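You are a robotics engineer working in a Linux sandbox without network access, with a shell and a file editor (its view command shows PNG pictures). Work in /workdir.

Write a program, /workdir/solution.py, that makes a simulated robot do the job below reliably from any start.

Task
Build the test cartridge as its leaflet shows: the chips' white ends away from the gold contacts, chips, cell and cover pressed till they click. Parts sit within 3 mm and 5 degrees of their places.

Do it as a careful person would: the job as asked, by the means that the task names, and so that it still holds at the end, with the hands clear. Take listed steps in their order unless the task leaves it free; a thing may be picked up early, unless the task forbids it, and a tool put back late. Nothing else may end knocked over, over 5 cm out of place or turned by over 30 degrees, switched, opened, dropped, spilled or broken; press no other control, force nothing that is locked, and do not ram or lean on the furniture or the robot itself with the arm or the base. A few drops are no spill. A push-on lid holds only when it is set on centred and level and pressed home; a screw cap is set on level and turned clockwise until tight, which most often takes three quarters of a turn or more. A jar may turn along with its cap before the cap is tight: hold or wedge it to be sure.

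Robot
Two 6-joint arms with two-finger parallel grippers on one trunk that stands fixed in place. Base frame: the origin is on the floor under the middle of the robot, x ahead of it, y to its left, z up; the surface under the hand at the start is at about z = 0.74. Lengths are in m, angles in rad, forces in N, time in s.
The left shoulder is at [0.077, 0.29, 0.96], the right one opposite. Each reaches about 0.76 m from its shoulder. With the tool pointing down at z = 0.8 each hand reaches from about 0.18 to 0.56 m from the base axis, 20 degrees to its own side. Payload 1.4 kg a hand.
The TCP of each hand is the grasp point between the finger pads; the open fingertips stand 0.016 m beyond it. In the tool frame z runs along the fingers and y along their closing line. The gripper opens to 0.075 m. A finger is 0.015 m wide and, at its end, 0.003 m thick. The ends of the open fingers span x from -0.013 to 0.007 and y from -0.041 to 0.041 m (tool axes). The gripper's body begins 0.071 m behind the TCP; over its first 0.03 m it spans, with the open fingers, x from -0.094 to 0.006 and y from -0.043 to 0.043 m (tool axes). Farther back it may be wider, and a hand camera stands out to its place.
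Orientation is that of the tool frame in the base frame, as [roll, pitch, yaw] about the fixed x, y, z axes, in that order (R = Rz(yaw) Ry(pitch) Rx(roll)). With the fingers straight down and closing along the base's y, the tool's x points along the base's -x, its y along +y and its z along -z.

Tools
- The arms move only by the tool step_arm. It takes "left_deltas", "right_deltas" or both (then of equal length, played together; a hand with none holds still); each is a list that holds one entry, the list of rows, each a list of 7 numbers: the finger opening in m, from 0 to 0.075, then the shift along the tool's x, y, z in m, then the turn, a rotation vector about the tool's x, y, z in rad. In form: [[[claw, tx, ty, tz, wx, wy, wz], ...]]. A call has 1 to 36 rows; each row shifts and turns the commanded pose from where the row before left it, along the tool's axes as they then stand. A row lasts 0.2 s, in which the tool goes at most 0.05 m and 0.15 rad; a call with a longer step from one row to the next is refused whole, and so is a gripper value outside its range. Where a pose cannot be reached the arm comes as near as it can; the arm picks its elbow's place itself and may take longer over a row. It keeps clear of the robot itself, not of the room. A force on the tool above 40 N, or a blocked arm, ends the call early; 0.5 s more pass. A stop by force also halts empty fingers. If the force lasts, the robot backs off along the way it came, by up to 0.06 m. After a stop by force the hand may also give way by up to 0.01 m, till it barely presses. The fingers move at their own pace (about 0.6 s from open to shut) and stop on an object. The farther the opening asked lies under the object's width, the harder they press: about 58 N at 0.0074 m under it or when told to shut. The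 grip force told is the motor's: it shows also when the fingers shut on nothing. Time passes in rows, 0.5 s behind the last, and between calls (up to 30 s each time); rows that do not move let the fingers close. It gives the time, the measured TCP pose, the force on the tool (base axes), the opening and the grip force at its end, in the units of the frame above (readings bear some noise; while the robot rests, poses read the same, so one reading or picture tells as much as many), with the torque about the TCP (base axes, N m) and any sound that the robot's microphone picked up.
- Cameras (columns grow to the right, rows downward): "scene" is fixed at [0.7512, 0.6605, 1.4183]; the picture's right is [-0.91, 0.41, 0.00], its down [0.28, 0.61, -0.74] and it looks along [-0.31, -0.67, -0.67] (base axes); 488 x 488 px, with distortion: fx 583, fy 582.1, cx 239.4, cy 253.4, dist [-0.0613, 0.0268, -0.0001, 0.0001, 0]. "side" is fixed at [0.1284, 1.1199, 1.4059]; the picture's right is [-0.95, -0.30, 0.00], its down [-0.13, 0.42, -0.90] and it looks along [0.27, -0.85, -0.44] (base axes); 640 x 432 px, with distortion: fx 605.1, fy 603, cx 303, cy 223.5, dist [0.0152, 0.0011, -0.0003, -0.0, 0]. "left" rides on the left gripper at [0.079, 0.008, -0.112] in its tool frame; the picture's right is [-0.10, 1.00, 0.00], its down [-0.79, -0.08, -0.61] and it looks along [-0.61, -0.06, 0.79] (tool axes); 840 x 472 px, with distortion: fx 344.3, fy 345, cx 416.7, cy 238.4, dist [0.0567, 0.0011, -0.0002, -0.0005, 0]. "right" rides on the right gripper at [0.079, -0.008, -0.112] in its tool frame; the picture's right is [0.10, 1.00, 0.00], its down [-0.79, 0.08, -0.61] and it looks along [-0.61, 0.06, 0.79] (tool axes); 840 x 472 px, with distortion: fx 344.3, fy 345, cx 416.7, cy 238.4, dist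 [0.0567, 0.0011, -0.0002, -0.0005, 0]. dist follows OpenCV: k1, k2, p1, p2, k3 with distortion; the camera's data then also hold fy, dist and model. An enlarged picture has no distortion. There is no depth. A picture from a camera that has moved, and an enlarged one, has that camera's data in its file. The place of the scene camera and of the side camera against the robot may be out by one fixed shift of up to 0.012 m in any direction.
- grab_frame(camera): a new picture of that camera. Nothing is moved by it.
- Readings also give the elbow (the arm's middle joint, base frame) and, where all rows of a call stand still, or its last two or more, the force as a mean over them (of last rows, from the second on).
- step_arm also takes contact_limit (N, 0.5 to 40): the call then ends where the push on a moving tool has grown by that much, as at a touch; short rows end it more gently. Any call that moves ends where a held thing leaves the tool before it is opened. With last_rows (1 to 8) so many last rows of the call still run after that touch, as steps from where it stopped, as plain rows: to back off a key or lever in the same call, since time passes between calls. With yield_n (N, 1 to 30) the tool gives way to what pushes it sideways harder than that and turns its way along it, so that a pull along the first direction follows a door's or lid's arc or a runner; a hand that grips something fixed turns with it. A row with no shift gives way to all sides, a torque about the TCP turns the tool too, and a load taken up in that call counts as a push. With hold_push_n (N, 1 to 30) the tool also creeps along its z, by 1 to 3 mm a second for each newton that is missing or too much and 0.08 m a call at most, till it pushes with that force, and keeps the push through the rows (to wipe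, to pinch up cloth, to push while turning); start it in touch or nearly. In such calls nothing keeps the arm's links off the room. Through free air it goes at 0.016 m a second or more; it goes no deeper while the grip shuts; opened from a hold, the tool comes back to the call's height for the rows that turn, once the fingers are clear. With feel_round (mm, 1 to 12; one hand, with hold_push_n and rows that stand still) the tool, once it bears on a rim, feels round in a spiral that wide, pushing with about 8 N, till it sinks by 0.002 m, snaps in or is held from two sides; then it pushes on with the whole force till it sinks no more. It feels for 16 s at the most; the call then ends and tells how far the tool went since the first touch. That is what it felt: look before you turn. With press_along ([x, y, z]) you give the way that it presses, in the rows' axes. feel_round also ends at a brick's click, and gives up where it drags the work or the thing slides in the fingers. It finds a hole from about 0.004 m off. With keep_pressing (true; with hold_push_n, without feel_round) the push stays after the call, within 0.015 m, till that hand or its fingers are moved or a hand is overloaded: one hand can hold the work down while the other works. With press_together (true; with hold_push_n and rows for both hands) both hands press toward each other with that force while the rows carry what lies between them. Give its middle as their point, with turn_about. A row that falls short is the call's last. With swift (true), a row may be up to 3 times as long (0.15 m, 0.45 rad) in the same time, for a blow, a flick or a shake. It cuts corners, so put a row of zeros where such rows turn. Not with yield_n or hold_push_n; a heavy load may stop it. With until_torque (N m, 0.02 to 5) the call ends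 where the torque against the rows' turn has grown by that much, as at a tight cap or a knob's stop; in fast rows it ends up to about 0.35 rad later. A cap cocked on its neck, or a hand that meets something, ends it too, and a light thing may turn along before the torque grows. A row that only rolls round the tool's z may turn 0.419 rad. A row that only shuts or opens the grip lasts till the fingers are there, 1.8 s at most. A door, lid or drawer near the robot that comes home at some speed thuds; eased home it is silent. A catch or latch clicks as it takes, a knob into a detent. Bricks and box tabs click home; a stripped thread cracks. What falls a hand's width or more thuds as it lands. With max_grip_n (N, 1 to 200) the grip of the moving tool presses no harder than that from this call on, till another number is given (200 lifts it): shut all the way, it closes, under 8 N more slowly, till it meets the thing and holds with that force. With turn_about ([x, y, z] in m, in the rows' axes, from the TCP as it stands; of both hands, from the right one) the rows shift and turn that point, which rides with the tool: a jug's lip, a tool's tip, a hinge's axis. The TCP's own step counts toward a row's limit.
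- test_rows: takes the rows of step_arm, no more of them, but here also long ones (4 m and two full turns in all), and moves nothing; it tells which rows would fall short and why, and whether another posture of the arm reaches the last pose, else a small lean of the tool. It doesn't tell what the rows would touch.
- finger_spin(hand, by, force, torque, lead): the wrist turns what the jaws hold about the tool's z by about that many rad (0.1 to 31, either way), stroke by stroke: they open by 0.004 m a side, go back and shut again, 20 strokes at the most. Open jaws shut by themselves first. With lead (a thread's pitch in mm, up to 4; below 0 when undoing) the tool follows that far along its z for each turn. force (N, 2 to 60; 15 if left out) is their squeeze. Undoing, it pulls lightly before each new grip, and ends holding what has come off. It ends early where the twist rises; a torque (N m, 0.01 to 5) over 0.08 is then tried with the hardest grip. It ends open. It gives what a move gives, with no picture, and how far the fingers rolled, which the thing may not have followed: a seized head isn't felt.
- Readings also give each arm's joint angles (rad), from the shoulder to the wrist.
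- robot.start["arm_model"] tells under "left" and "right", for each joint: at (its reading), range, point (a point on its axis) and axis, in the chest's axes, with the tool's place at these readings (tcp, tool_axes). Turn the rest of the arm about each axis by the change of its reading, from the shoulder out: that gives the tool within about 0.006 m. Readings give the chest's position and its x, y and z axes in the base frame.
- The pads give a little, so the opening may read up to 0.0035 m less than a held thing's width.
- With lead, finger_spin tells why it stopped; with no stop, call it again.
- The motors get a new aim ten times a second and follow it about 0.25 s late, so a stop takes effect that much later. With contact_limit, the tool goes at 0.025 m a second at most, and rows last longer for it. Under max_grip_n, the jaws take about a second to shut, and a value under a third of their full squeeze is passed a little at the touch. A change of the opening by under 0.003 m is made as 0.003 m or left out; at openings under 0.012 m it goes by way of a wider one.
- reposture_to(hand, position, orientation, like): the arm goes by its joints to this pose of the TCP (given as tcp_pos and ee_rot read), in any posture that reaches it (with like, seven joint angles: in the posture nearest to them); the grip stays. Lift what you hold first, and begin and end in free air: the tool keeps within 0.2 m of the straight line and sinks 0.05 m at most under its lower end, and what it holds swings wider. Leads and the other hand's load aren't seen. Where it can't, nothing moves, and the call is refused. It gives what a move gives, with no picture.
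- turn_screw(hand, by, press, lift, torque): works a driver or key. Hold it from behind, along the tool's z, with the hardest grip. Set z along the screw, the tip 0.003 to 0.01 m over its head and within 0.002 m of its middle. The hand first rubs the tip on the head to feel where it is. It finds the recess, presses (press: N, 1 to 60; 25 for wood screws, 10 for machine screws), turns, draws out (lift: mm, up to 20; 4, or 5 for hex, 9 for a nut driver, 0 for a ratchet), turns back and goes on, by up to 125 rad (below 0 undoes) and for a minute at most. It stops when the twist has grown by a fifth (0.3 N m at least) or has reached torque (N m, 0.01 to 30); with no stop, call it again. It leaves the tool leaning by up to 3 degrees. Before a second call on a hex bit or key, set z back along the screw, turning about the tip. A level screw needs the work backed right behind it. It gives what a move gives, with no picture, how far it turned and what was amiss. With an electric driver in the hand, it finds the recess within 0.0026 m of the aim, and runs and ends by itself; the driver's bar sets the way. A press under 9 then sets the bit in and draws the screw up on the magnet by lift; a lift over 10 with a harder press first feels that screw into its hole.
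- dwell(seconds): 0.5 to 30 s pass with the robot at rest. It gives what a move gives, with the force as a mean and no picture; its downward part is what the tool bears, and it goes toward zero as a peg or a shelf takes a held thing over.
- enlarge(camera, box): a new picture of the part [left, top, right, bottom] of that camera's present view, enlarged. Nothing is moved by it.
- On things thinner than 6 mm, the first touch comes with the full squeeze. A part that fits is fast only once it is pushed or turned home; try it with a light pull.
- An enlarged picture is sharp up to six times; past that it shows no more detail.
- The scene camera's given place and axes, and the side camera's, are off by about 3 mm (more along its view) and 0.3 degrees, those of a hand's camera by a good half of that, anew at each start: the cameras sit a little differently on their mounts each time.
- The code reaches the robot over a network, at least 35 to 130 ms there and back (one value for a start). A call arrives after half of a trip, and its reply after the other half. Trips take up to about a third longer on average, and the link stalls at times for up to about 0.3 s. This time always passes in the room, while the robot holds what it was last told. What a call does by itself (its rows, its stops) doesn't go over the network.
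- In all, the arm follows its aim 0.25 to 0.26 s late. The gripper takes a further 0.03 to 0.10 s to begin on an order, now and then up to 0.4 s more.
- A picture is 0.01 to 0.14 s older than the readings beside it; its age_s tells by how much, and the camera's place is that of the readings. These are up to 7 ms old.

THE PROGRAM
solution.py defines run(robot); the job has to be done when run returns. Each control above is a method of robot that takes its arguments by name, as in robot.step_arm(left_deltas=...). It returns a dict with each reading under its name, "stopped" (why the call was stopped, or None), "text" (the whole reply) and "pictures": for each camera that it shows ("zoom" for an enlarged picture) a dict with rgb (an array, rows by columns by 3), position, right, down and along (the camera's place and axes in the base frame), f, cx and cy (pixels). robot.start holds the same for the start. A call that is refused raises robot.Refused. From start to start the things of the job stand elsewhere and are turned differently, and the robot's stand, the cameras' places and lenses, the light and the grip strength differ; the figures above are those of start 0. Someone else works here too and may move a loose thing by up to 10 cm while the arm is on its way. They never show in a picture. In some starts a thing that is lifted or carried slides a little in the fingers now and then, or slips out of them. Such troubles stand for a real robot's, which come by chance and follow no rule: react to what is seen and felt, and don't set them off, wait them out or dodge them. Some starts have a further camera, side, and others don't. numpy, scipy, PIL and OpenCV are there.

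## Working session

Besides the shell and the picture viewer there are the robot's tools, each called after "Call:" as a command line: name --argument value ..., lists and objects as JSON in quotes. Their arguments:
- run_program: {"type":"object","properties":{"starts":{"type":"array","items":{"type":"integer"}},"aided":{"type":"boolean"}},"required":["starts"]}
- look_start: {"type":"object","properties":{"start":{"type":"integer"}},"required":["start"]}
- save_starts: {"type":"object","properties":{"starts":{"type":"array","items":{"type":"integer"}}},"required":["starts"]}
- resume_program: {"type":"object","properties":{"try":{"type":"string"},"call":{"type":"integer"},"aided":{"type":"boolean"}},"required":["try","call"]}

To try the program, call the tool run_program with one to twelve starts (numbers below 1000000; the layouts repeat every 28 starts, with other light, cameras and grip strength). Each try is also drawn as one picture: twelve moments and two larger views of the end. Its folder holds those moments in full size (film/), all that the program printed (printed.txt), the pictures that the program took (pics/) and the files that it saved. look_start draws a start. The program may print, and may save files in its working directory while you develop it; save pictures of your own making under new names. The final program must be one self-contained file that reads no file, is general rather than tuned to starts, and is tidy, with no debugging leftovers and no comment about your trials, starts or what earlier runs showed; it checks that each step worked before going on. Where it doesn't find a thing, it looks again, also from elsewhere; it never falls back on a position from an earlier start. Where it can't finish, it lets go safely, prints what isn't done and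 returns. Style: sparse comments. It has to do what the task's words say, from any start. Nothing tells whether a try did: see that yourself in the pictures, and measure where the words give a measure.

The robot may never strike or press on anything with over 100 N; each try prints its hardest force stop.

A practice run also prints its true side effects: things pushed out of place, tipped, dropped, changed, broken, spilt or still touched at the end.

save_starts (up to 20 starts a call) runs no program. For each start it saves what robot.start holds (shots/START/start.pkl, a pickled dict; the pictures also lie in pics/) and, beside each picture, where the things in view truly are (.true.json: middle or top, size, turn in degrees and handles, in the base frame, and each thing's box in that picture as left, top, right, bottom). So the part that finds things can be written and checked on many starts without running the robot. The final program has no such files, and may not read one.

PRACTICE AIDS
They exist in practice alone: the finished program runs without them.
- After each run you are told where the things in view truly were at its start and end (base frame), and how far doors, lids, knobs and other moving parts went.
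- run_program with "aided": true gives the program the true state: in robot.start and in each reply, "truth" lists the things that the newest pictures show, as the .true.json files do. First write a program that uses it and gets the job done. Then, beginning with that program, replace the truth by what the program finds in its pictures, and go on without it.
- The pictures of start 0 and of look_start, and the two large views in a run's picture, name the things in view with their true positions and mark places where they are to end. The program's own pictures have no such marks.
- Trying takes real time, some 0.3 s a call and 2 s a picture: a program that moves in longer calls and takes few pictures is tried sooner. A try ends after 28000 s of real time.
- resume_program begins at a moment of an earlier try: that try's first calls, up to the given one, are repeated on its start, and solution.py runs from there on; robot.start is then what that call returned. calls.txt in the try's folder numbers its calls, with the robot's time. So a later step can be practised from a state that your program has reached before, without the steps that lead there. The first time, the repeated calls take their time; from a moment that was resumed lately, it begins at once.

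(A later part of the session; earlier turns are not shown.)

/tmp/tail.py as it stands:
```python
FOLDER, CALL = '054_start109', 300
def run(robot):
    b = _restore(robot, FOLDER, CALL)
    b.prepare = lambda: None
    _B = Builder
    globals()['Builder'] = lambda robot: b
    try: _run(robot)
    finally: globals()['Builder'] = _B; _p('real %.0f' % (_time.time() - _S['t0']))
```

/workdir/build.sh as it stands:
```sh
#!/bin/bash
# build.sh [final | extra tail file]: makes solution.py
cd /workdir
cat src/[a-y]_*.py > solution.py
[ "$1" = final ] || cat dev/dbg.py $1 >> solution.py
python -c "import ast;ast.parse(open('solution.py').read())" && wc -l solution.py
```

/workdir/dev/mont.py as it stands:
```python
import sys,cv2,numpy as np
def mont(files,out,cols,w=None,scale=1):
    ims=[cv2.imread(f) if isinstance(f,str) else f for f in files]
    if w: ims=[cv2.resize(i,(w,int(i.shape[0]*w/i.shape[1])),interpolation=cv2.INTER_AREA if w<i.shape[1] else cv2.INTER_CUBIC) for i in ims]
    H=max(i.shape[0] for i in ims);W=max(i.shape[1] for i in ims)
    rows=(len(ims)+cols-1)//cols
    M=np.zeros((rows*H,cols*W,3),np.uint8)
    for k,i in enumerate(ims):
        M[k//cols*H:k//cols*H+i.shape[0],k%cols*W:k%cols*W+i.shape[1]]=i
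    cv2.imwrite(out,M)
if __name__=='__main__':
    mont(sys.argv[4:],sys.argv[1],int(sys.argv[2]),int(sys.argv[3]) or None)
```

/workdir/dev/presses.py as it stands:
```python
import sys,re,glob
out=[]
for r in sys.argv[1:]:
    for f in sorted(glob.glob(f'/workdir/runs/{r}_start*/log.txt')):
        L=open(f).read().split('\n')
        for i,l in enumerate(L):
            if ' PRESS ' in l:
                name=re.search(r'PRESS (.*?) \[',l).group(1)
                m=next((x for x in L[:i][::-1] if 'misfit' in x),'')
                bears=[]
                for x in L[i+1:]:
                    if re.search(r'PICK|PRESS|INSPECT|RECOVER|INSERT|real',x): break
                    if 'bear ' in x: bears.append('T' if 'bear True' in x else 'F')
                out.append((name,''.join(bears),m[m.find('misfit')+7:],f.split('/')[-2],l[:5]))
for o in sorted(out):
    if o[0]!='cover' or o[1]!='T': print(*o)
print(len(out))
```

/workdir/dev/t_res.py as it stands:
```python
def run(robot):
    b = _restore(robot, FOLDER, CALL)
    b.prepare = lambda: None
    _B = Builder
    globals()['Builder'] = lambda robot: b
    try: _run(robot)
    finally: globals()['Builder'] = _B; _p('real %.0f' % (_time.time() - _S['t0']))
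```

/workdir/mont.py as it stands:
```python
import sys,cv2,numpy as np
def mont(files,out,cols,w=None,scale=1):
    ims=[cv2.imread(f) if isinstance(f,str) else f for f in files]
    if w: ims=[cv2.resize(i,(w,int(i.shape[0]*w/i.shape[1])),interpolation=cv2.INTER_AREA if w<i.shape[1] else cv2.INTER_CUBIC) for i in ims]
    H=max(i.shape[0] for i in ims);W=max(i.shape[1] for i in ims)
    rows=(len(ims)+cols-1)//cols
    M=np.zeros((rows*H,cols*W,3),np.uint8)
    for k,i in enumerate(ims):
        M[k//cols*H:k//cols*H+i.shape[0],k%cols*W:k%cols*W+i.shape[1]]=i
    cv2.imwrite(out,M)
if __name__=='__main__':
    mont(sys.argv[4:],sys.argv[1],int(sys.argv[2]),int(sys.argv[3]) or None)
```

Call:
run_program --starts '[103,121,122,123,124,125,126,127,128,129,130,131]'

```text
start 103: the program ran to its end; ended at 326 s after 253 calls; force stops 0; side effects: none; picture: runs/060_start103/film.png
truly, at the start (base frame, m): cartridge board middle [0.523, 0.205, 0.767], turned -90.0 degrees; program chip middle [0.381, 0.046, 0.756], turned -30.0 degrees; picture chip middle [0.46, 0.186, 0.764], turned 93.0 degrees; memory chip middle [0.385, 0.24, 0.756], turned 25.0 degrees; logic chip middle [0.43, -0.105, 0.763], turned -90.0 degrees; coin cell middle [0.43, -0.175, 0.763], turned -90.0 degrees; cartridge cover middle [0.535, -0.174, 0.761], turned 149.0 degrees; cartridge bottom shell middle [0.46, 0.02, 0.757], turned -90.0 degrees; cartridge kit board middle [0.475, 0.02, 0.751], turned -90.0 degrees
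truly, at the end (base frame, m): cartridge board middle [0.461, 0.019, 0.762], turned -90.0 degrees; program chip middle [0.465, 0.064, 0.765], turned -90.0 degrees; picture chip middle [0.465, 0.041, 0.765], turned -90.0 degrees; memory chip middle [0.464, 0.018, 0.765], turned -91.0 degrees; logic chip middle [0.465, 0.0, 0.765], turned -90.0 degrees; coin cell middle [0.466, -0.023, 0.765], turned -90.0 degrees; cartridge cover middle [0.461, 0.02, 0.764], turned -90.0 degrees
[253] The cartridge is built.

start 121: the program ran to its end; ended at 457 s after 360 calls; force stops 0; side effects: none; picture: runs/060_start121/film.png
truly, at the start (base frame, m): cartridge board middle [0.573, 0.105, 0.767], turned -90.0 degrees; program chip middle [0.567, 0.224, 0.745], turned 156.0 degrees; picture chip middle [0.655, 0.138, 0.745], turned 0.0 degrees; memory chip middle [0.434, 0.005, 0.756], turned 121.0 degrees; logic chip middle [0.48, -0.205, 0.763], turned -90.0 degrees; coin cell middle [0.48, -0.275, 0.763], turned -90.0 degrees; cartridge cover middle [0.576, -0.282, 0.761], turned -80.0 degrees
truly, at the end (base frame, m): cartridge board middle [0.511, -0.08, 0.762], turned -90.0 degrees; program chip middle [0.515, -0.035, 0.765], turned -90.0 degrees; picture chip middle [0.515, -0.058, 0.765], turned -90.0 degrees; memory chip middle [0.515, -0.081, 0.765], turned -91.0 degrees; logic chip middle [0.514, -0.099, 0.765], turned -90.0 degrees; coin cell middle [0.516, -0.122, 0.765], turned -90.0 degrees; cartridge cover middle [0.511, -0.08, 0.764], turned -90.0 degrees; cartridge bottom shell middle [0.511, -0.08, 0.757], turned -90.0 degrees
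[360] The cartridge is built.

start 122: the program ran to its end; ended at 430 s after 333 calls; force stops 0; side effects: none; picture: runs/060_start122/film.png
truly, at the start (base frame, m): cartridge board middle [0.573, 0.205, 0.767], turned -90.0 degrees; program chip middle [0.517, 0.198, 0.756], turned 44.0 degrees; picture chip middle [0.387, 0.095, 0.745], turned 2.0 degrees; memory chip middle [0.429, 0.217, 0.756], turned -158.0 degrees; logic chip middle [0.48, -0.105, 0.763], turned -90.0 degrees; coin cell middle [0.48, -0.175, 0.763], turned -90.0 degrees; cartridge cover middle [0.573, -0.165, 0.761], turned -90.0 degrees
truly, at the end (base frame, m): cartridge board middle [0.511, 0.02, 0.762], turned -90.0 degrees; program chip middle [0.515, 0.065, 0.766], turned -90.0 degrees; picture chip middle [0.515, 0.042, 0.765], turned -90.0 degrees; memory chip middle [0.515, 0.019, 0.766], turned -90.0 degrees; logic chip middle [0.515, 0.0, 0.765], turned -90.0 degrees; coin cell middle [0.516, -0.022, 0.765], turned -90.0 degrees; cartridge cover middle [0.511, 0.02, 0.764], turned -90.0 degrees
[333] The cartridge is built.

start 123: the program ran to its end; ended at 434 s after 336 calls; force stops 0; side effects: none; picture: runs/060_start123/film.png
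truly, at the start (base frame, m): cartridge board middle [0.573, 0.255, 0.767], turned -90.0 degrees; program chip middle [0.439, 0.107, 0.756], turned -124.0 degrees; picture chip middle [0.549, 0.384, 0.745], turned 159.0 degrees; memory chip middle [0.448, 0.314, 0.756], turned -27.0 degrees; logic chip middle [0.48, -0.055, 0.763], turned -90.0 degrees; coin cell middle [0.48, -0.125, 0.763], turned -90.0 degrees; cartridge cover middle [0.582, -0.145, 0.761], turned 32.0 degrees
truly, at the end (base frame, m): cartridge board middle [0.51, 0.07, 0.762], turned -90.0 degrees; program chip middle [0.514, 0.115, 0.765], turned -90.0 degrees; picture chip middle [0.514, 0.092, 0.765], turned -90.0 degrees; memory chip middle [0.514, 0.069, 0.766], turned -90.0 degrees; logic chip middle [0.515, 0.05, 0.766], turned -90.0 degrees; coin cell middle [0.516, 0.028, 0.765], turned -90.0 degrees; cartridge cover middle [0.51, 0.07, 0.764], turned -90.0 degrees
[336] The cartridge is built.

start 124: the program ran to its end; ended at 479 s after 365 calls; force stops 0; side effects: none; picture: runs/060_start124/film.png
truly, at the start (base frame, m): cartridge board middle [0.573, 0.255, 0.767], turned -90.0 degrees; program chip middle [0.555, 0.359, 0.752], turned 150.0 degrees; picture chip middle [0.4, -0.001, 0.745], turned -3.0 degrees; memory chip middle [0.513, 0.222, 0.756], turned 49.0 degrees; logic chip middle [0.48, -0.055, 0.763], turned -90.0 degrees; coin cell middle [0.48, -0.125, 0.763], turned -90.0 degrees; cartridge cover middle [0.573, -0.115, 0.761], turned -90.0 degrees
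truly, at the end (base frame, m): cartridge board middle [0.51, 0.069, 0.762], turned -90.0 degrees; program chip middle [0.515, 0.114, 0.766], turned -90.0 degrees; picture chip middle [0.514, 0.091, 0.765], turned -90.0 degrees; memory chip middle [0.515, 0.068, 0.765], turned -90.0 degrees; logic chip middle [0.515, 0.05, 0.766], turned -91.0 degrees; coin cell middle [0.516, 0.027, 0.765], turned -89.0 degrees; cartridge cover middle [0.51, 0.07, 0.764], turned -90.0 degrees; cartridge bottom shell middle [0.51, 0.07, 0.757], turned -90.0 degrees
[300] Trouble: stopped in row 10 (right hand): the held thing left the tool; the commanded pose is now the measured one
[321] Trouble: stopped in row 12 (right hand): the held thing left the tool; the commanded pose is now the measured one
[365] The cartridge is built.

start 125: the program ran to its end; ended at 470 s after 364 calls; force stops 0; side effects: none; picture: runs/060_start125/film.png
truly, at the start (base frame, m): cartridge board middle [0.573, 0.255, 0.767], turned -90.0 degrees; program chip middle [0.437, 0.105, 0.756], turned -39.0 degrees; picture chip middle [0.389, 0.188, 0.745], turned -42.0 degrees; memory chip middle [0.428, -0.014, 0.756], turned -26.0 degrees; logic chip middle [0.48, -0.055, 0.763], turned -90.0 degrees; coin cell middle [0.48, -0.125, 0.763], turned -90.0 degrees; cartridge cover middle [0.591, -0.071, 0.761], turned 134.0 degrees; cartridge bottom shell middle [0.51, 0.07, 0.757], turned -90.0 degrees; cartridge kit board middle [0.525, 0.07, 0.751], turned -90.0 degrees
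truly, at the end (base frame, m): cartridge board middle [0.511, 0.07, 0.762], turned -90.0 degrees; program chip middle [0.515, 0.115, 0.765], turned -90.0 degrees; picture chip middle [0.515, 0.092, 0.765], turned -90.0 degrees; memory chip middle [0.515, 0.069, 0.765], turned -90.0 degrees; logic chip middle [0.515, 0.051, 0.765], turned -90.0 degrees; coin cell middle [0.517, 0.028, 0.765], turned -90.0 degrees; cartridge cover middle [0.511, 0.07, 0.764], turned -90.0 degrees
[311] Trouble: stopped in row 4 (left hand): the held thing left the tool; the commanded pose is now the measured one
[364] The cartridge is built.

start 126: the program ran to its end; ended at 564 s after 435 calls; force stops 0; side effects: none; picture: runs/060_start126/film.png
truly, at the start (base frame, m): cartridge board middle [0.573, 0.205, 0.767], turned -90.0 degrees; program chip middle [0.406, 0.081, 0.749], turned -55.0 degrees; picture chip middle [0.433, 0.032, 0.756], turned 94.0 degrees; memory chip middle [0.452, 0.128, 0.764], turned 92.0 degrees; logic chip middle [0.48, -0.105, 0.763], turned -90.0 degrees; coin cell middle [0.48, -0.175, 0.763], turned -90.0 degrees; cartridge cover middle [0.573, -0.165, 0.761], turned -90.0 degrees
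truly, at the end (base frame, m): cartridge board middle [0.511, 0.019, 0.762], turned -90.0 degrees; program chip middle [0.515, 0.064, 0.765], turned -90.0 degrees; picture chip middle [0.515, 0.041, 0.765], turned -90.0 degrees; memory chip middle [0.515, 0.018, 0.765], turned -90.0 degrees; logic chip middle [0.515, 0.0, 0.765], turned -90.0 degrees; coin cell middle [0.517, -0.023, 0.765], turned -91.0 degrees; cartridge cover middle [0.511, 0.02, 0.764], turned -90.0 degrees
[178] Trouble: the big chip could not be gripped where it lay
[231] Trouble: the program chip is not where it was
[435] The cartridge is built.

start 127: the program ran to its end; ended at 549 s after 413 calls; force stops 0; side effects: none; picture: runs/060_start127/film.png
truly, at the start (base frame, m): cartridge board middle [0.573, 0.205, 0.767], turned -90.0 degrees; program chip middle [0.438, 0.156, 0.756], turned 0.0 degrees; picture chip middle [0.406, -0.131, 0.745], turned -10.0 degrees; memory chip middle [0.65, 0.314, 0.745], turned -132.0 degrees; logic chip middle [0.48, -0.105, 0.763], turned -90.0 degrees; coin cell middle [0.48, -0.175, 0.763], turned -90.0 degrees; cartridge cover middle [0.563, -0.148, 0.761], turned 61.0 degrees; cartridge bottom shell middle [0.51, 0.02, 0.757], turned -90.0 degrees; cartridge kit board middle [0.525, 0.02, 0.751], turned -90.0 degrees
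truly, at the end (base frame, m): cartridge board middle [0.51, 0.019, 0.762], turned -90.0 degrees; picture chip middle [0.514, 0.041, 0.765], turned -90.0 degrees; memory chip middle [0.514, 0.018, 0.765], turned -90.0 degrees; logic chip middle [0.514, 0.0, 0.765], turned -91.0 degrees; coin cell middle [0.516, -0.023, 0.765], turned -90.0 degrees; cartridge cover middle [0.51, 0.02, 0.764], turned -90.0 degrees
[50] Trouble: stopped in row 9 (left hand): the held thing left the tool; the commanded pose is now the measured one
[221] Trouble: the memory chip is not where it was
[413] The cartridge is built.

start 128: the program ran to its end; ended at 604 s after 409 calls; force stops 0; side effects: none; picture: runs/060_start128/film.png
truly, at the start (base frame, m): cartridge board middle [0.523, 0.205, 0.767], turned -90.0 degrees; program chip middle [0.344, 0.167, 0.745], turned 6.0 degrees; picture chip middle [0.488, 0.297, 0.756], turned 117.0 degrees; memory chip middle [0.342, 0.251, 0.745], turned -21.0 degrees; logic chip middle [0.43, -0.105, 0.763], turned -90.0 degrees; coin cell middle [0.43, -0.175, 0.763], turned -90.0 degrees; cartridge cover middle [0.557, 0.019, 0.761], turned 80.0 degrees; cartridge bottom shell middle [0.46, 0.02, 0.757], turned -90.0 degrees; cartridge kit board middle [0.475, 0.02, 0.751], turned -90.0 degrees; cartridge leaflet middle [0.717, 0.027, 0.873], turned -92.0 degrees
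truly, at the end (base frame, m): cartridge board middle [0.46, 0.02, 0.762], turned -90.0 degrees; program chip middle [0.464, 0.065, 0.765], turned -90.0 degrees; picture chip middle [0.464, 0.042, 0.765], turned -90.0 degrees; memory chip middle [0.464, 0.019, 0.765], turned -90.0 degrees; logic chip middle [0.464, 0.0, 0.765], turned -90.0 degrees; coin cell middle [0.466, -0.022, 0.765], turned -90.0 degrees; cartridge cover middle [0.46, 0.02, 0.764], turned -90.0 degrees
[243] Trouble: the program chip is not where it was
[409] The cartridge is built.

start 129: the program ran to its end; ended at 711 s after 487 calls; force stops 0; side effects: none; picture: runs/060_start129/film.png
truly, at the start (base frame, m): cartridge board middle [0.573, 0.305, 0.767], turned -90.0 degrees; program chip middle [0.652, 0.357, 0.745], turned -14.0 degrees; picture chip middle [0.445, 0.314, 0.759], turned 60.0 degrees; memory chip middle [0.596, 0.443, 0.745], turned -129.0 degrees; logic chip middle [0.48, -0.005, 0.763], turned -90.0 degrees; coin cell middle [0.48, -0.075, 0.763], turned -90.0 degrees; cartridge cover middle [0.603, 0.012, 0.761], turned -106.0 degrees
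truly, at the end (base frame, m): cartridge board middle [0.51, 0.121, 0.762], turned -90.0 degrees; program chip middle [0.514, 0.166, 0.765], turned -90.0 degrees; picture chip middle [0.515, 0.143, 0.766], turned -90.0 degrees; memory chip middle [0.515, 0.12, 0.766], turned -90.0 degrees; logic chip middle [0.515, 0.101, 0.766], turned -90.0 degrees; coin cell middle [0.517, 0.079, 0.765], turned -90.0 degrees; cartridge cover middle [0.511, 0.12, 0.764], turned -90.0 degrees; cartridge bottom shell middle [0.511, 0.12, 0.757], turned -90.0 degrees; cartridge kit board middle [0.525, 0.12, 0.751], turned -90.0 degrees
[128] Trouble: the big chip is not where it was
[267] Trouble: stopped in row 6 (left hand): the held thing left the tool; the commanded pose is now the measured one
[487] The cartridge is built.

start 130: the program ran to its end; ended at 448 s after 350 calls; force stops 0; side effects: none; picture: runs/060_start130/film.png
truly, at the start (base frame, m): cartridge board middle [0.573, 0.155, 0.767], turned -90.0 degrees; program chip middle [0.409, 0.159, 0.745], turned 165.0 degrees; picture chip middle [0.396, -0.153, 0.745], turned -25.0 degrees; memory chip middle [0.544, 0.281, 0.745], turned -102.0 degrees; logic chip middle [0.48, -0.155, 0.763], turned -90.0 degrees; coin cell middle [0.48, -0.225, 0.763], turned -90.0 degrees; cartridge cover middle [0.6, 0.006, 0.761], turned 96.0 degrees; cartridge bottom shell middle [0.51, -0.03, 0.757], turned -90.0 degrees; cartridge kit board middle [0.525, -0.03, 0.751], turned -90.0 degrees
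truly, at the end (base frame, m): cartridge board middle [0.51, -0.029, 0.762], turned -90.0 degrees; program chip middle [0.514, 0.016, 0.766], turned -90.0 degrees; picture chip middle [0.514, -0.007, 0.765], turned -90.0 degrees; memory chip middle [0.514, -0.03, 0.765], turned -90.0 degrees; coin cell middle [0.516, -0.071, 0.765], turned -90.0 degrees; cartridge cover middle [0.51, -0.03, 0.764], turned -90.0 degrees
[350] The cartridge is built.

start 131: the program ran to its end; ended at 325 s after 263 calls; force stops 0; side effects: none; picture: runs/060_start131/film.png
truly, at the start (base frame, m): cartridge board middle [0.523, 0.205, 0.767], turned -90.0 degrees; program chip middle [0.381, 0.046, 0.756], turned -30.0 degrees; picture chip middle [0.46, 0.186, 0.764], turned 93.0 degrees; memory chip middle [0.385, 0.24, 0.756], turned 25.0 degrees; logic chip middle [0.43, -0.105, 0.763], turned -90.0 degrees; coin cell middle [0.43, -0.175, 0.763], turned -90.0 degrees; cartridge cover middle [0.535, -0.174, 0.761], turned 149.0 degrees
truly, at the end (base frame, m): cartridge board middle [0.461, 0.02, 0.762], turned -90.0 degrees; program chip middle [0.465, 0.065, 0.765], turned -90.0 degrees; picture chip middle [0.465, 0.042, 0.765], turned -90.0 degrees; memory chip middle [0.465, 0.019, 0.765], turned -90.0 degrees; logic chip middle [0.465, 0.001, 0.765], turned -90.0 degrees; coin cell middle [0.467, -0.022, 0.765], turned -90.0 degrees; cartridge cover middle [0.46, 0.021, 0.764], turned -90.0 degrees
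[263] The cartridge is built.
```

```bash
cd /workdir; for s in 124 125 127 129; do echo "== $s"; grep -n -B9 -A7 "STOP" runs/060_start$s/log.txt | cut -c1-190; done
```

```text
== 124
101-[279]   *** heard: snap
102-[284]   bear False [0. 0. 3.] [5. 2. 6.] [ 4.  2. 10.] [ 4.  2. 12.] grip 42 [505.6  28.4 779.7] yaw 90 tilt 145
103-[287] misfit [0.7 0.5 0.6] [ 0.  -0.4  0.5  0.6  0.   1. ]
104-[287] PICK cover [ 562.6 -109.3  751.9] yaw 0 tilt 0 t=362 real=738
105-[290]   close right w 58.0 [ 562.6 -112.8  775.1] yaw -90 tilt 150
106-[292]   home 1  [ 0.2  0.6  2.  -0.  -0.2  0.2] look 0.92
107-[297]   gripped 57.7 [-0.2  0.2 -1.  -0.  -0.1  0. ]
108-[299] LAY_DOWN cover [ 561.6 -110.9  764.5] yaw 0 tilt 0 t=379 real=766
109-[300]   TEXT stopped in row 10 (right hand): the held thing left the tool; the commanded pose is now the measured one
110:[300]   STOP stopped in row 10 (right hand): the held thing left the tool; the commanded pose is now th
111-[300] Trouble: stopped in row 10 (right hand): the held thing left the tool; the commanded pose is now the measured one
112-[300] RECOVER t=384 real=773
113-[304]   RESTATE
114-[305] kit [512.7  74.2 751. ] yaw 0 tilt 0 0.1
115-[306] search right [420.5 -96.5 904.4] yaw 0 tilt 175
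116-[308] find cover False [-3.   1.3 -1.6  0.2  0.5 -0.2] 0.16 119
117-[309] find cover False [-2.5  0.6 -1.6  0.2  6.9 -4.1] 0.23 148
118-[310] FOUND cover [498.3 -99.9 757.1] yaw 3 tilt 12
119-[310] identify cover [490.5 -83.5 751. ] True (1.7s)
120-[310] PICK cover [498.3 -99.9 757.1] yaw 3 tilt 12 t=396 real=805
121-[313]   close right w 58.0 [ 503.7 -102.9  781.4] yaw -87 tilt 148
122-[315]   home 1  [ 0.3  0.3  2.4 -0.3  0.2 -0.3] look 0.89
123-[318]   gripped 57.7 [-0.1  0.4 -1.5  0.   0.1  0.1]
124-[320] LAY_DOWN cover [501.6 -99.9 772.5] yaw 3 tilt 12 t=412 real=837
125-[321]   TEXT stopped in row 12 (right hand): the held thing left the tool; the commanded pose is now the measured one
126:[321]   STOP stopped in row 12 (right hand): the held thing left the tool; the commanded pose is now th
127-[321] Trouble: stopped in row 12 (right hand): the held thing left the tool; the commanded pose is now the measured one
128-[321] RECOVER t=417 real=846
129-[325]   RESTATE
130-[326] kit [512.1  73.8 751. ] yaw 0 tilt 0 0.2
131-[327] search right [348.3 -94.7 904.2] yaw 0 tilt 175
132-[329] find cover False [ 1.1 -0.3  0.2 -0.5 -0.9 -0.8] 0.09 72
133-[330] find cover False [-0.3  0.7 -1.4  0.6 -4.  -1.7] 0.08 45
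== 125
102-[286]   gripped 57.7 [ 0.1  0.2 -1.1 -0.1  0.1 -0. ]
103-[288] LAY_DOWN cover [593.3 -71.9 766.4] yaw -136 tilt 0 t=364 real=773
104-[297] PICK cover [347.6  70.1 740.4] yaw 150 tilt 0 t=376 real=804
105-[301]   find cover True [ 3.4 -0.1 -2.2  0.5 -0.5  0.6] 0.85 286
106-[301]   close left w 58.0 [349.7  67.9 762.9] yaw 61 tilt 160
107-[305]   home 2 [ 1.4 -0.7  0.6] [-0.5 -0.2 -0.2  0.2 -0.2 -0.2] look 0.83
108-[308]   gripped 57.7 [ 0.1 -0.1 -0.1  0.1 -0.3 -0.2]
109-[310] INSERT cover [350.3  70.3 752.7] yaw 150 tilt 0 t=397 real=849
110-[311]   TEXT stopped in row 4 (left hand): the held thing left the tool; the commanded pose is now the measured one
111:[311]   STOP stopped in row 4 (left hand): the held thing left the tool; the commanded pose is now the 
112-[311] Trouble: stopped in row 4 (left hand): the held thing left the tool; the commanded pose is now the measured one
113-[311] RECOVER t=399 real=853
114-[315]   RESTATE
115-[316] kit [530.5  70.7 751. ] yaw 0 tilt 0 0.0
116-[317] search left [304.9  67.4 904.4] yaw -0 tilt 176
117-[319] find cover False [ 0.9 -0.4 -0.8  0.5 -2.1 -2. ] 0.04 17
118-[320] FOUND cover [365.4  62.8 740.4] yaw 159 tilt 0
== 127
28-[ 35] FOUND big chip [657.2 312.4 751.2] yaw 138 tilt 180
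29-[ 35] identify memory chip [655.8 314.  740. ] True (3.3s)
30-[ 35] PICK board [581.7 203.4 763.1] yaw 0 tilt 0 t=54 real=167
31-[ 37]   look left wide [ 8.8 -1.9  9.4 -1.3  0.8 -0.5] 0.88 264
32-[ 40]   close left w 40.0 [584.2 204.9 782.6] yaw 98 tilt 145
33-[ 44]   home 2 [1.3 1.9 1.8] [-0.3  0.3  0.4  0.  -0.2 -0. ] look 0.88
34-[ 47]   gripped 37.4 [ 0.5  0.1  0.3 -0.1 -0.2 -0. ]
35-[ 49] INSERT board [579.4 197.  776.8] yaw 9 tilt 0 t=80 real=202
36-[ 50]   TEXT stopped in row 9 (left hand): the held thing left the tool; the commanded pose is now the measured one
37:[ 50]   STOP stopped in row 9 (left hand): the held thing left the tool; the commanded pose is now the 
38-[ 50] Trouble: stopped in row 9 (left hand): the held thing left the tool; the commanded pose is now the measured one
39-[ 50] RECOVER t=84 real=207
40-[ 54]   RESTATE
41-[ 55] kit [533.7  18.2 751. ] yaw 0 tilt 0 0.1
42-[ 56] search left [458.8  50.2 894. ] yaw -0 tilt 165
43-[ 58] find board False [-0.3 -0.1  0.7  0.3  0.2 -0.1] 0.01 9
44-[ 59] find board False [-0.1 -0.7  1.6 -0.3 -0.7 -0.2] 0.12 252
== 129
103-[235]   home 2 [ 1.7 -0.4 -0.7] [-0.3  0.4  0.9 -0.4  0.2 -0. ] look 0.76
104-[240]   gripped 13.6 [ 0.3  0.3 -0.7 -0.6  0.  -0.2]
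105-[244] LAY_DOWN program chip [374.    6.8 862. ] yaw 71 tilt 93 t=371 real=714
106-[253] PICK program chip [389.8  15.5 741.7] yaw 135 tilt 1 t=384 real=748
107-[257]   close left w 36.5 [388.6  16.1 762.3] yaw 45 tilt 170
108-[261]   home 2 [1.3 0.6 3.6] [-0.1  0.4  1.2 -0.1  0.1  0.1] look 0.83
109-[264]   gripped 35.7 [ 0.2  0.6 -1.1 -0.1  0.2  0.2]
110-[266] INSERT program chip [388.3  16.9 753.1] yaw 135 tilt 0 t=406 real=790
111-[267]   TEXT stopped in row 6 (left hand): the held thing left the tool; the commanded pose is now the measured one
112:[267]   STOP stopped in row 6 (left hand): the held thing left the tool; the commanded pose is now the 
113-[267] Trouble: stopped in row 6 (left hand): the held thing left the tool; the commanded pose is now the measured one
114-[267] RECOVER t=408 real=794
115-[271]   RESTATE
116-[272] kit [535.6 120.6 751. ] yaw -0 tilt 0 -0.1
117-[273] search left [343.9  23.3 903.8] yaw -0 tilt 175
118-[275] find program chip False [-1.4 -2.5 -2.2  1.  -0.4  0.1] 0.15 40
119-[276] find program chip False [ 0.3 -1.8  0.5 -0.2 -1.7 -0.8] 0.03 6
```

```bash
cd /workdir; python dev/ins.py 060 | tail -30 | cut -c1-200; python dev/presses.py 060 | tail -20 | cut -c1-200
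```

```text
picture chip part 1 home [ 0.1 -0.1] pushed [ 0.   0.   4.8  0.1 -0.1  0.2] sd [0. 0.] after [ 0.6  0.   2.1 -0.1 -0.3  0.2]
memory chip part 1 home [ 0.  -0.7] pushed [-0.4  0.   5.  -0.7 -0.2  0. ] sd [0. 0.] after [ 0.1  0.1  1.2 -0.5 -0.1  0.1]
logic chip part 1 home [ 0.  -0.1] pushed [-0.3  0.1  5.1  0.2 -0.3 -0.1] sd [0. 0.] after [ 0.2  0.1  1.5  0.3  0.1 -0.2]
by pushed x
-0.95 5 level 5 tipped 0 yaw90 5
-0.75 5 level 5 tipped 0 yaw90 4
-0.55 8 level 8 tipped 0 yaw90 6
-0.35 13 level 11 tipped 0 yaw90 9
-0.15 9 level 9 tipped 0 yaw90 5
0.05 5 level 4 tipped 0 yaw90 3
0.25 3 level 3 tipped 0 yaw90 0
coin cell F [0.5 1.7 0.6] [ 0.2 -0.4  1.7  0.6  0.1 -0.1] 060_start125 [260]
coin cell F [0.6 2.  0.1] [ 0.3 -0.5  2.   0.1  0.   0. ] 060_start131 [218]
cover F [0.3 1.7 0.1] [ 0.1 -0.1  1.7  0.1  0.1  0.1] 060_start128 [391]
cover F [0.3 1.7 0.1] [ 0.2  0.2  1.7 -0.1 -0.   0. ] 060_start122 [313]
cover F [0.3 1.7 0.1] [-0.2 -0.1  1.7  0.   0.1 -0.1] 060_start125 [346]
cover F [0.4 1.6 0.1] [-0.2 -0.1  1.6  0.1  0.   0.1] 060_start121 [342]
cover F [0.5 1.7 0.1] [ 0.5 -0.1  1.7 -0.1 -0.  -0. ] 060_start126 [415]
cover F [0.7 1.8 0. ] [ 0.4  0.2  1.8  0.  -0.   0.2] 060_start129 [468]
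picture chip F [0.6 2.1 0.3] [ 0.6 -0.   2.1 -0.1 -0.3  0.2] 060_start121 [241]
program chip T [0.3 0.6 3.8] [-0.1  0.2  0.6  3.8  0.1  0.3] 060_start126 [281]
10
```

```bash
cd /workdir; for s in 127 130; do grep -n "INSERT\|snap\|misfit" runs/060_start$s/log.txt | cut -c1-130 | tail -32; ls runs/060_start$s/film | tr '\n' ' '; echo; done; grep -c "left the tool" runs/0[45]*/printed.txt 2>/dev/null | grep -v ":0" | head -30
```

```text
35:[ 49] INSERT board [579.4 197.  776.8] yaw 9 tilt 0 t=80 real=202
53:[ 80] INSERT board [550.2  74.7 771. ] yaw 17 tilt 14 t=123 real=281
55:[ 89]   misfit [0.6 0.2 0.2] [-0.6  0.   0.2  0.  -0.2  0. ]
56:[ 92] misfit [0.2 0.2 0.1] [ 0.1 -0.1  0.2  0.1 -0.   0. ]
61:[104] INSERT program chip [446.5 153.9 765.4] yaw 90 tilt 1 t=151 real=341
63:[111]   misfit [0.3 4.1 0.4] [-0.3  0.1  4.1  0.4 -0.1  0.1]
64:[114]   *** heard: snap
66:[120] misfit [0.2 0.4 0.3] [-0.   0.1  0.4 -0.1 -0.2  0.4]
72:[134] INSERT picture chip [ 414.6 -135.4  756.9] yaw 80 tilt 0 t=188 real=410
75:[163]   misfit [0.5 4.7 0.5] [-0.4 -0.   4.7  0.5  0.1  0.4]
76:[166]   *** heard: snap
78:[173] misfit [0.2 0.2 0.7] [ 0.1 -0.   0.2 -0.7 -0.1  0.3]
105:[240] INSERT memory chip [404.2 140.3 753.3] yaw -118 tilt 0 t=337 real=691
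107:[251]   misfit [0.3 5.  0.1] [-0.2  0.   5.  -0.  -0.1 -0.2]
108:[255]   *** heard: snap
110:[263] misfit [0.4 0.6 0.8] [ 0.3  0.   0.6  0.3 -0.7 -0.3]
115:[276] INSERT logic chip [ 489.  -107.   772.8] yaw 0 tilt 2 t=384 real=788
117:[289]   misfit [0.5 4.  0.4] [ 0.3  0.3  4.  -0.3 -0.3  0.5]
118:[292]   *** heard: snap
120:[298] misfit [ 0.9 -0.1  1. ] [ 0.9  0.1 -0.1  0.3 -0.9 -0.6]
130:[329] INSERT coin cell [ 494.1 -229.7  764.9] yaw -89 tilt 1 t=443 real=970
132:[338]   misfit [0.5 1.3 0.2] [ 0.4  0.2  1.3  0.2 -0.  -0.2]
133:[342]   *** heard: snap
135:[350] misfit [0.5 0.5 0.5] [ 0.  -0.5  0.5  0.5  0.1 -0.2]
147:[388] INSERT cover [ 353.4 -161.4  757.8] yaw 30 tilt 1 t=516 real=1135
150:[403]   misfit [0.5 1.6 0.2] [ 0.1 -0.4  1.6 -0.2 -0.1  0.1]
151:[405]   *** heard: snap
153:[411] misfit [0.5 0.5 0.1] [-0.1 -0.3  0.5 -0.   0.1  0.2]
00_0s.png 01_18s.png 02_61s.png 03_85s.png 04_107s.png 05_133s.png 06_188s.png 07_235s.png 08_294s.png 09_351s.png 10_486s.png 11_549s.png 
24:[ 31] INSERT board [589.2 146.8 778.8] yaw 9 tilt 1 t=39 real=115
27:[ 46]   misfit [0.8 0.  0.1] [ 0.  -0.6  0.  -0.   0.1 -0.3]
28:[ 49] misfit [0.8 0.1 0.1] [ 0.1 -0.6  0.1  0.   0.1 -0.3]
33:[ 63] INSERT program chip [423.5 156.2 755. ] yaw -106 tilt 0 t=78 real=207
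35:[ 74]   misfit [0.1 4.6 0.5] [-0.1  0.   4.6  0.2 -0.5  0.2]
36:[ 77]   *** heard: snap
38:[ 84] misfit [0.4 1.1 2.1] [ 0.3  0.   1.1  0.7 -2.   0.2]
56:[135] INSERT memory chip [326.8 -30.7 754.7] yaw 30 tilt 0 t=176 real=387
58:[144]   misfit [0.2 4.9 0.2] [ 0.2 -0.   4.9 -0.2 -0.1 -0.3]
59:[148]   *** heard: snap
61:[156] misfit [0.7 0.1 0.6] [ 0.6 -0.   0.1  0.1 -0.6 -0.3]
81:[211] INSERT picture chip [358.8 -66.  756.2] yaw 120 tilt 1 t=278 real=572
83:[220]   misfit [0.2 4.7 0.6] [ 0.2 -0.   4.7  0.4 -0.5  0.1]
84:[223]   *** heard: snap
86:[230] misfit [0.6 0.4 0.7] [ 0.5 -0.   0.4  0.2 -0.7  0.1]
91:[243] INSERT logic chip [ 493.5 -156.   772.5] yaw -0 tilt 1 t=314 real=643
93:[254]   misfit [0.2 4.4 0.5] [ 0.1 -0.   4.4 -0.3 -0.4 -0.4]
94:[257]   *** heard: snap
96:[263] misfit [0.5 0.6 0.2] [ 0.4  0.   0.6  0.1 -0.2 -0.5]
101:[275] INSERT coin cell [ 492.7 -226.5  774.6] yaw 0 tilt 1 t=344 real=717
103:[284]   misfit [0.7 1.8 0.5] [-0.1 -0.7  1.8  0.1 -0.5  0.1]
104:[287]   *** heard: snap
106:[293] misfit [0.8 0.9 0.1] [ 0.1 -0.8  0.9  0.1 -0.   0. ]
126:[329] INSERT cover [366.3  46.4 753.6] yaw -77 tilt 0 t=420 real=904
129:[340]   misfit [0.2 1.7 0.2] [-0.   0.2  1.7  0.  -0.2 -0. ]
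130:[342]   *** heard: snap
132:[348] misfit [0.2 0.5 0. ] [ 0.1 -0.   0.5 -0.  -0.  -0.1]
00_0s.png 01_19s.png 02_43s.png 03_73s.png 04_101s.png 05_130s.png 06_158s.png 07_203s.png 08_262s.png 09_324s.png 10_379s.png 11_448s.png 
runs/043_start42/printed.txt:1
runs/047_start59/printed.txt:1
runs/048_start68/printed.txt:1
runs/054_start109/printed.txt:1
runs/054_start111/printed.txt:2
runs/059_start109/printed.txt:1
```

```bash
cd /workdir; rm -f view/a.png; python mont.py view/a.png 2 800 runs/060_start127/o350_*.jpg runs/060_start130/o293_*.jpg $(ls runs/060_start127/o411_*.jpg | head -1) $(ls runs/060_start130/o348_*.jpg | head -1); ls runs/060_start127/o350_* runs/060_start130/o293_*; sed -n 72,76p runs/060_start127/log.txt | cut -c1-600
```

```text
runs/060_start127/o350_3.jpg
runs/060_start130/o293_7.jpg
[134] INSERT picture chip [ 414.6 -135.4  756.9] yaw 80 tilt 0 t=188 real=410
[153]   find picture chip True [ 0.1  1.1 -1.4  8.9 -0.3  0.7] 0.78 373
[161]   home 12 [0.1 2.  2. ] [ 0.9 -0.5 -0.4] [ 0.  -0.7 -0. ] [-0.1 -0.8  0.2] [-0.2 -0.8  0.6] [ 0.  -0.9  0.8] [-0.4 -1.3  0.8] [ 0.9 -0.3 -0.5] [ 0.8 -0.2 -2. ] [-1.6 -0.2 -0.7] [0.7 0.7 0.2] [-0.9  0.4  0.8  0.6  0.3  0.2] look 0.76
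[163]   misfit [0.5 4.7 0.5] [-0.4 -0.   4.7  0.5  0.1  0.4]
[166]   *** heard: snap
```

View /workdir/view/a.png

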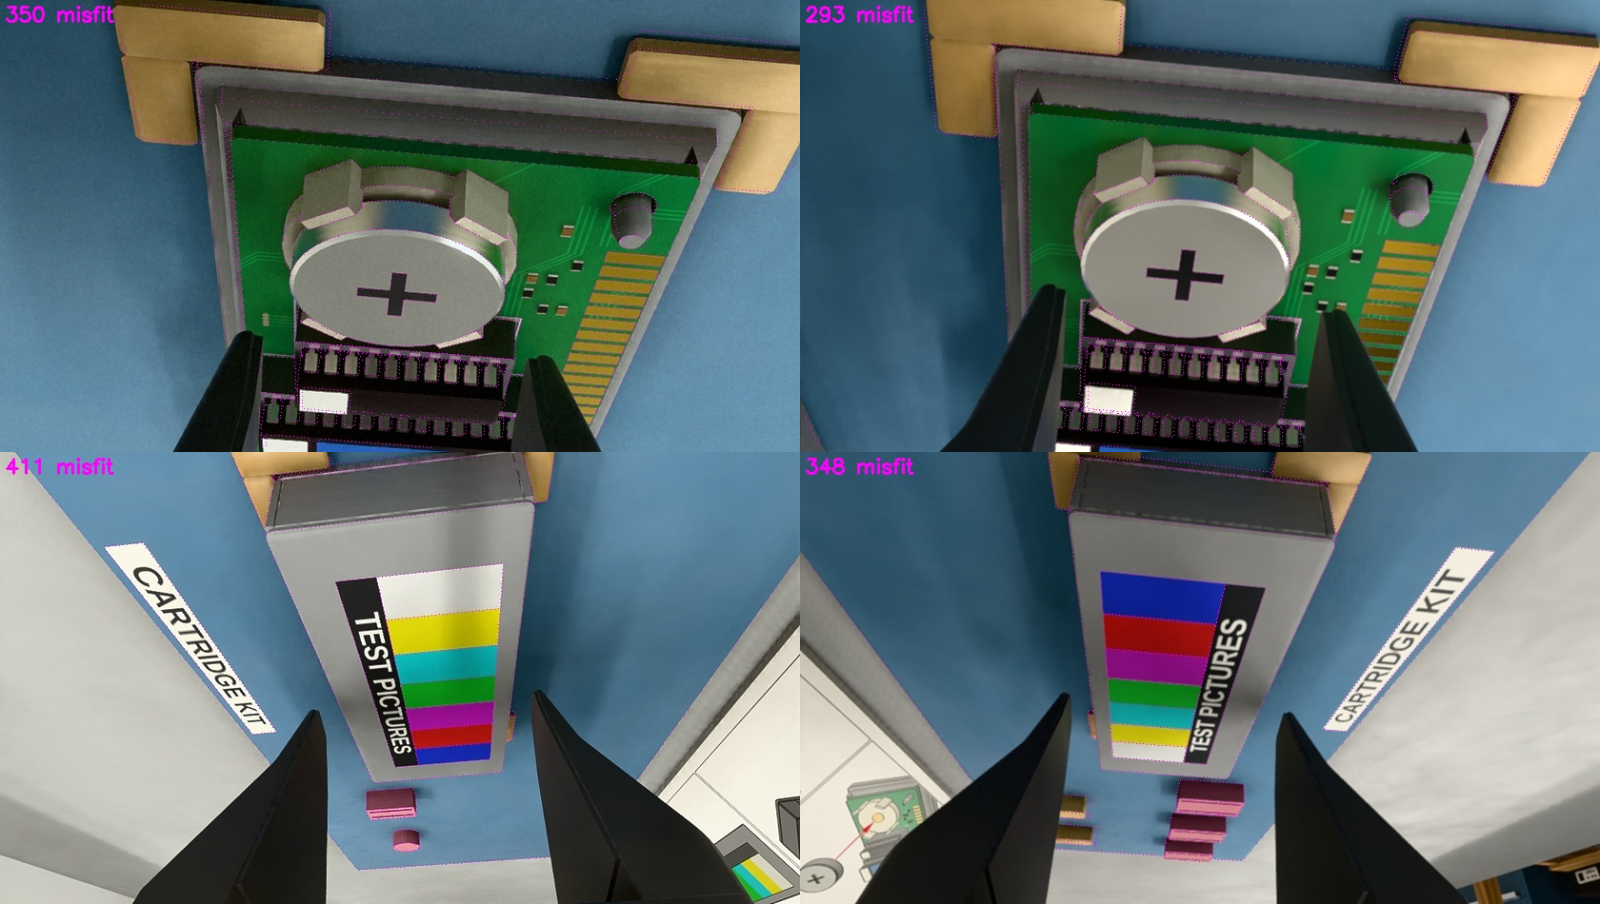

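```bash
cd /workdir; rm -f view/a.png; python mont.py view/a.png 2 800 $(ls runs/060_start127/o263_*.jpg | head -1) $(ls runs/060_start127/o173_*.jpg | head -1) runs/060_start127/film/10_486s.png runs/060_start127/film/11_549s.png
```

```text
(no output)
```

View /workdir/view/a.png

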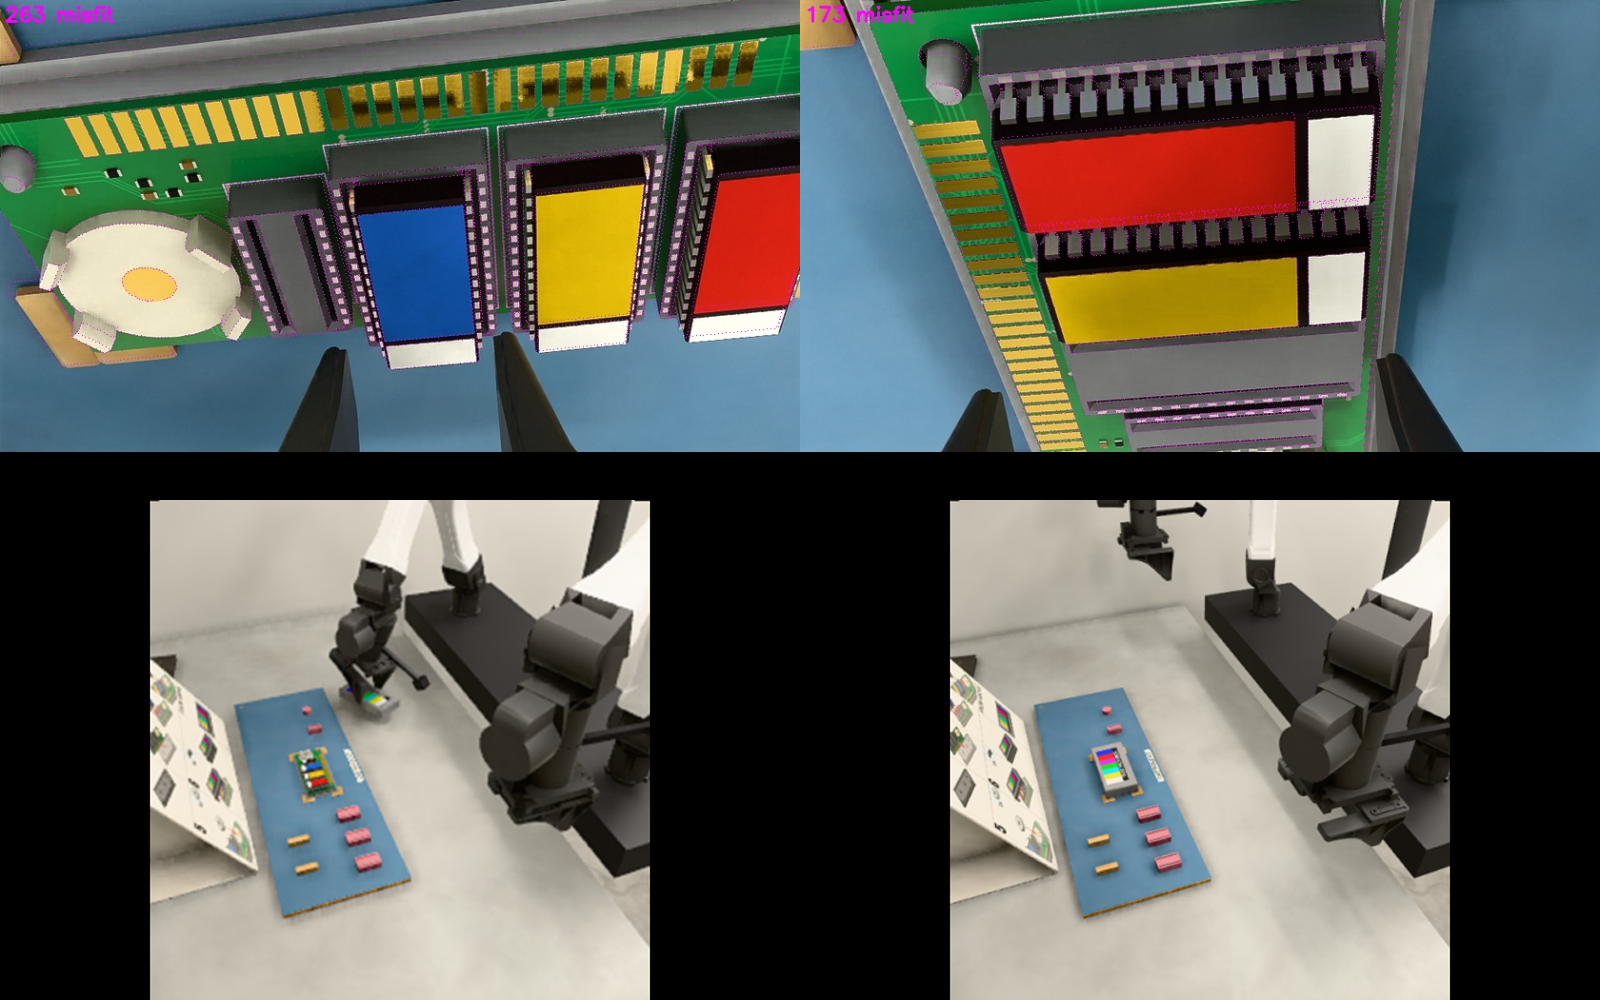

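```bash
cd /workdir; sed -n 150,200p dev/dbg.py | cut -c1-220; cat dev/t_drop.py; cat res.sh
```

```text
    return b
def _trace(name):
    @_wrap(Builder, name)
    def _(old, self, *a, **k):
        _save(); part = a[0] if a and isinstance(a[0], Part) else None
        _p(name.upper(), *([part.kind.name, _desc(part.T)] if part else []), 't=%.0f real=%.0f' % (self.link.readings['time_s'], _time.time() - _S['t0'])); _S['depth'] += 1
        try: return old(self, *a, **k)
        finally:
            _S['depth'] -= 1
for _n in ('inspect', 'dislodge', 'pull_free', 'pick', 'lay_down', 'hand_over', 'insert', 'press', 'recover', 'set_aside'): _trace(_n)
_DUMP = False
_run = run
def run(robot):
    try: _run(robot)
    finally: _p('real %.0f' % (_time.time() - _S['t0']), {k: round(_S.get(k, 0)) for k in ('step_arm', 'enlarge', 'grab_frame')}, 'cpu %.0f' % _time.process_time())
_DROP = dict(todo=None)
@_wrap(Builder, 'travel')
def _(old, self, arm, T, claw=None):
    part = self.load(arm)
    if _DROP['todo'] is None:
        _DROP['rng'] = np.random.default_rng(int(self.link.robot.start['pictures']['scene']['rgb'].sum()))
        _DROP['todo'] = set(DROPS)
    tag = part and ('big' if part.kind in BIG_CHIPS + [UNREAD_CHIP] else part.kind.name)
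    if tag in _DROP['todo'] and sys._getframe(2).f_code.co_name == 'insert' and (tag != 'big' or _DROP['rng'].random() < .5):
        _DROP['todo'].discard(tag); path = self.route(arm, T); k = max(1, int(len(path) * _DROP['rng'].uniform(.3, 1.0)))
        self.parked.discard(arm); arm.follow(path[:k]); _p('DROP', part.kind.name, _desc(part.T))
        arm.grip(arm.width() + 8); arm.grip(0); self.check(arm, dict(stopped=None))
    return old(self, arm, T, claw)
#!/bin/bash
# res.sh folder call: builds a solution that goes on from a saved state
cd /workdir; (echo "FOLDER, CALL = '$1', $2"; cat dev/t_res.py) > /tmp/tail.py; ./build.sh /tmp/tail.py
```

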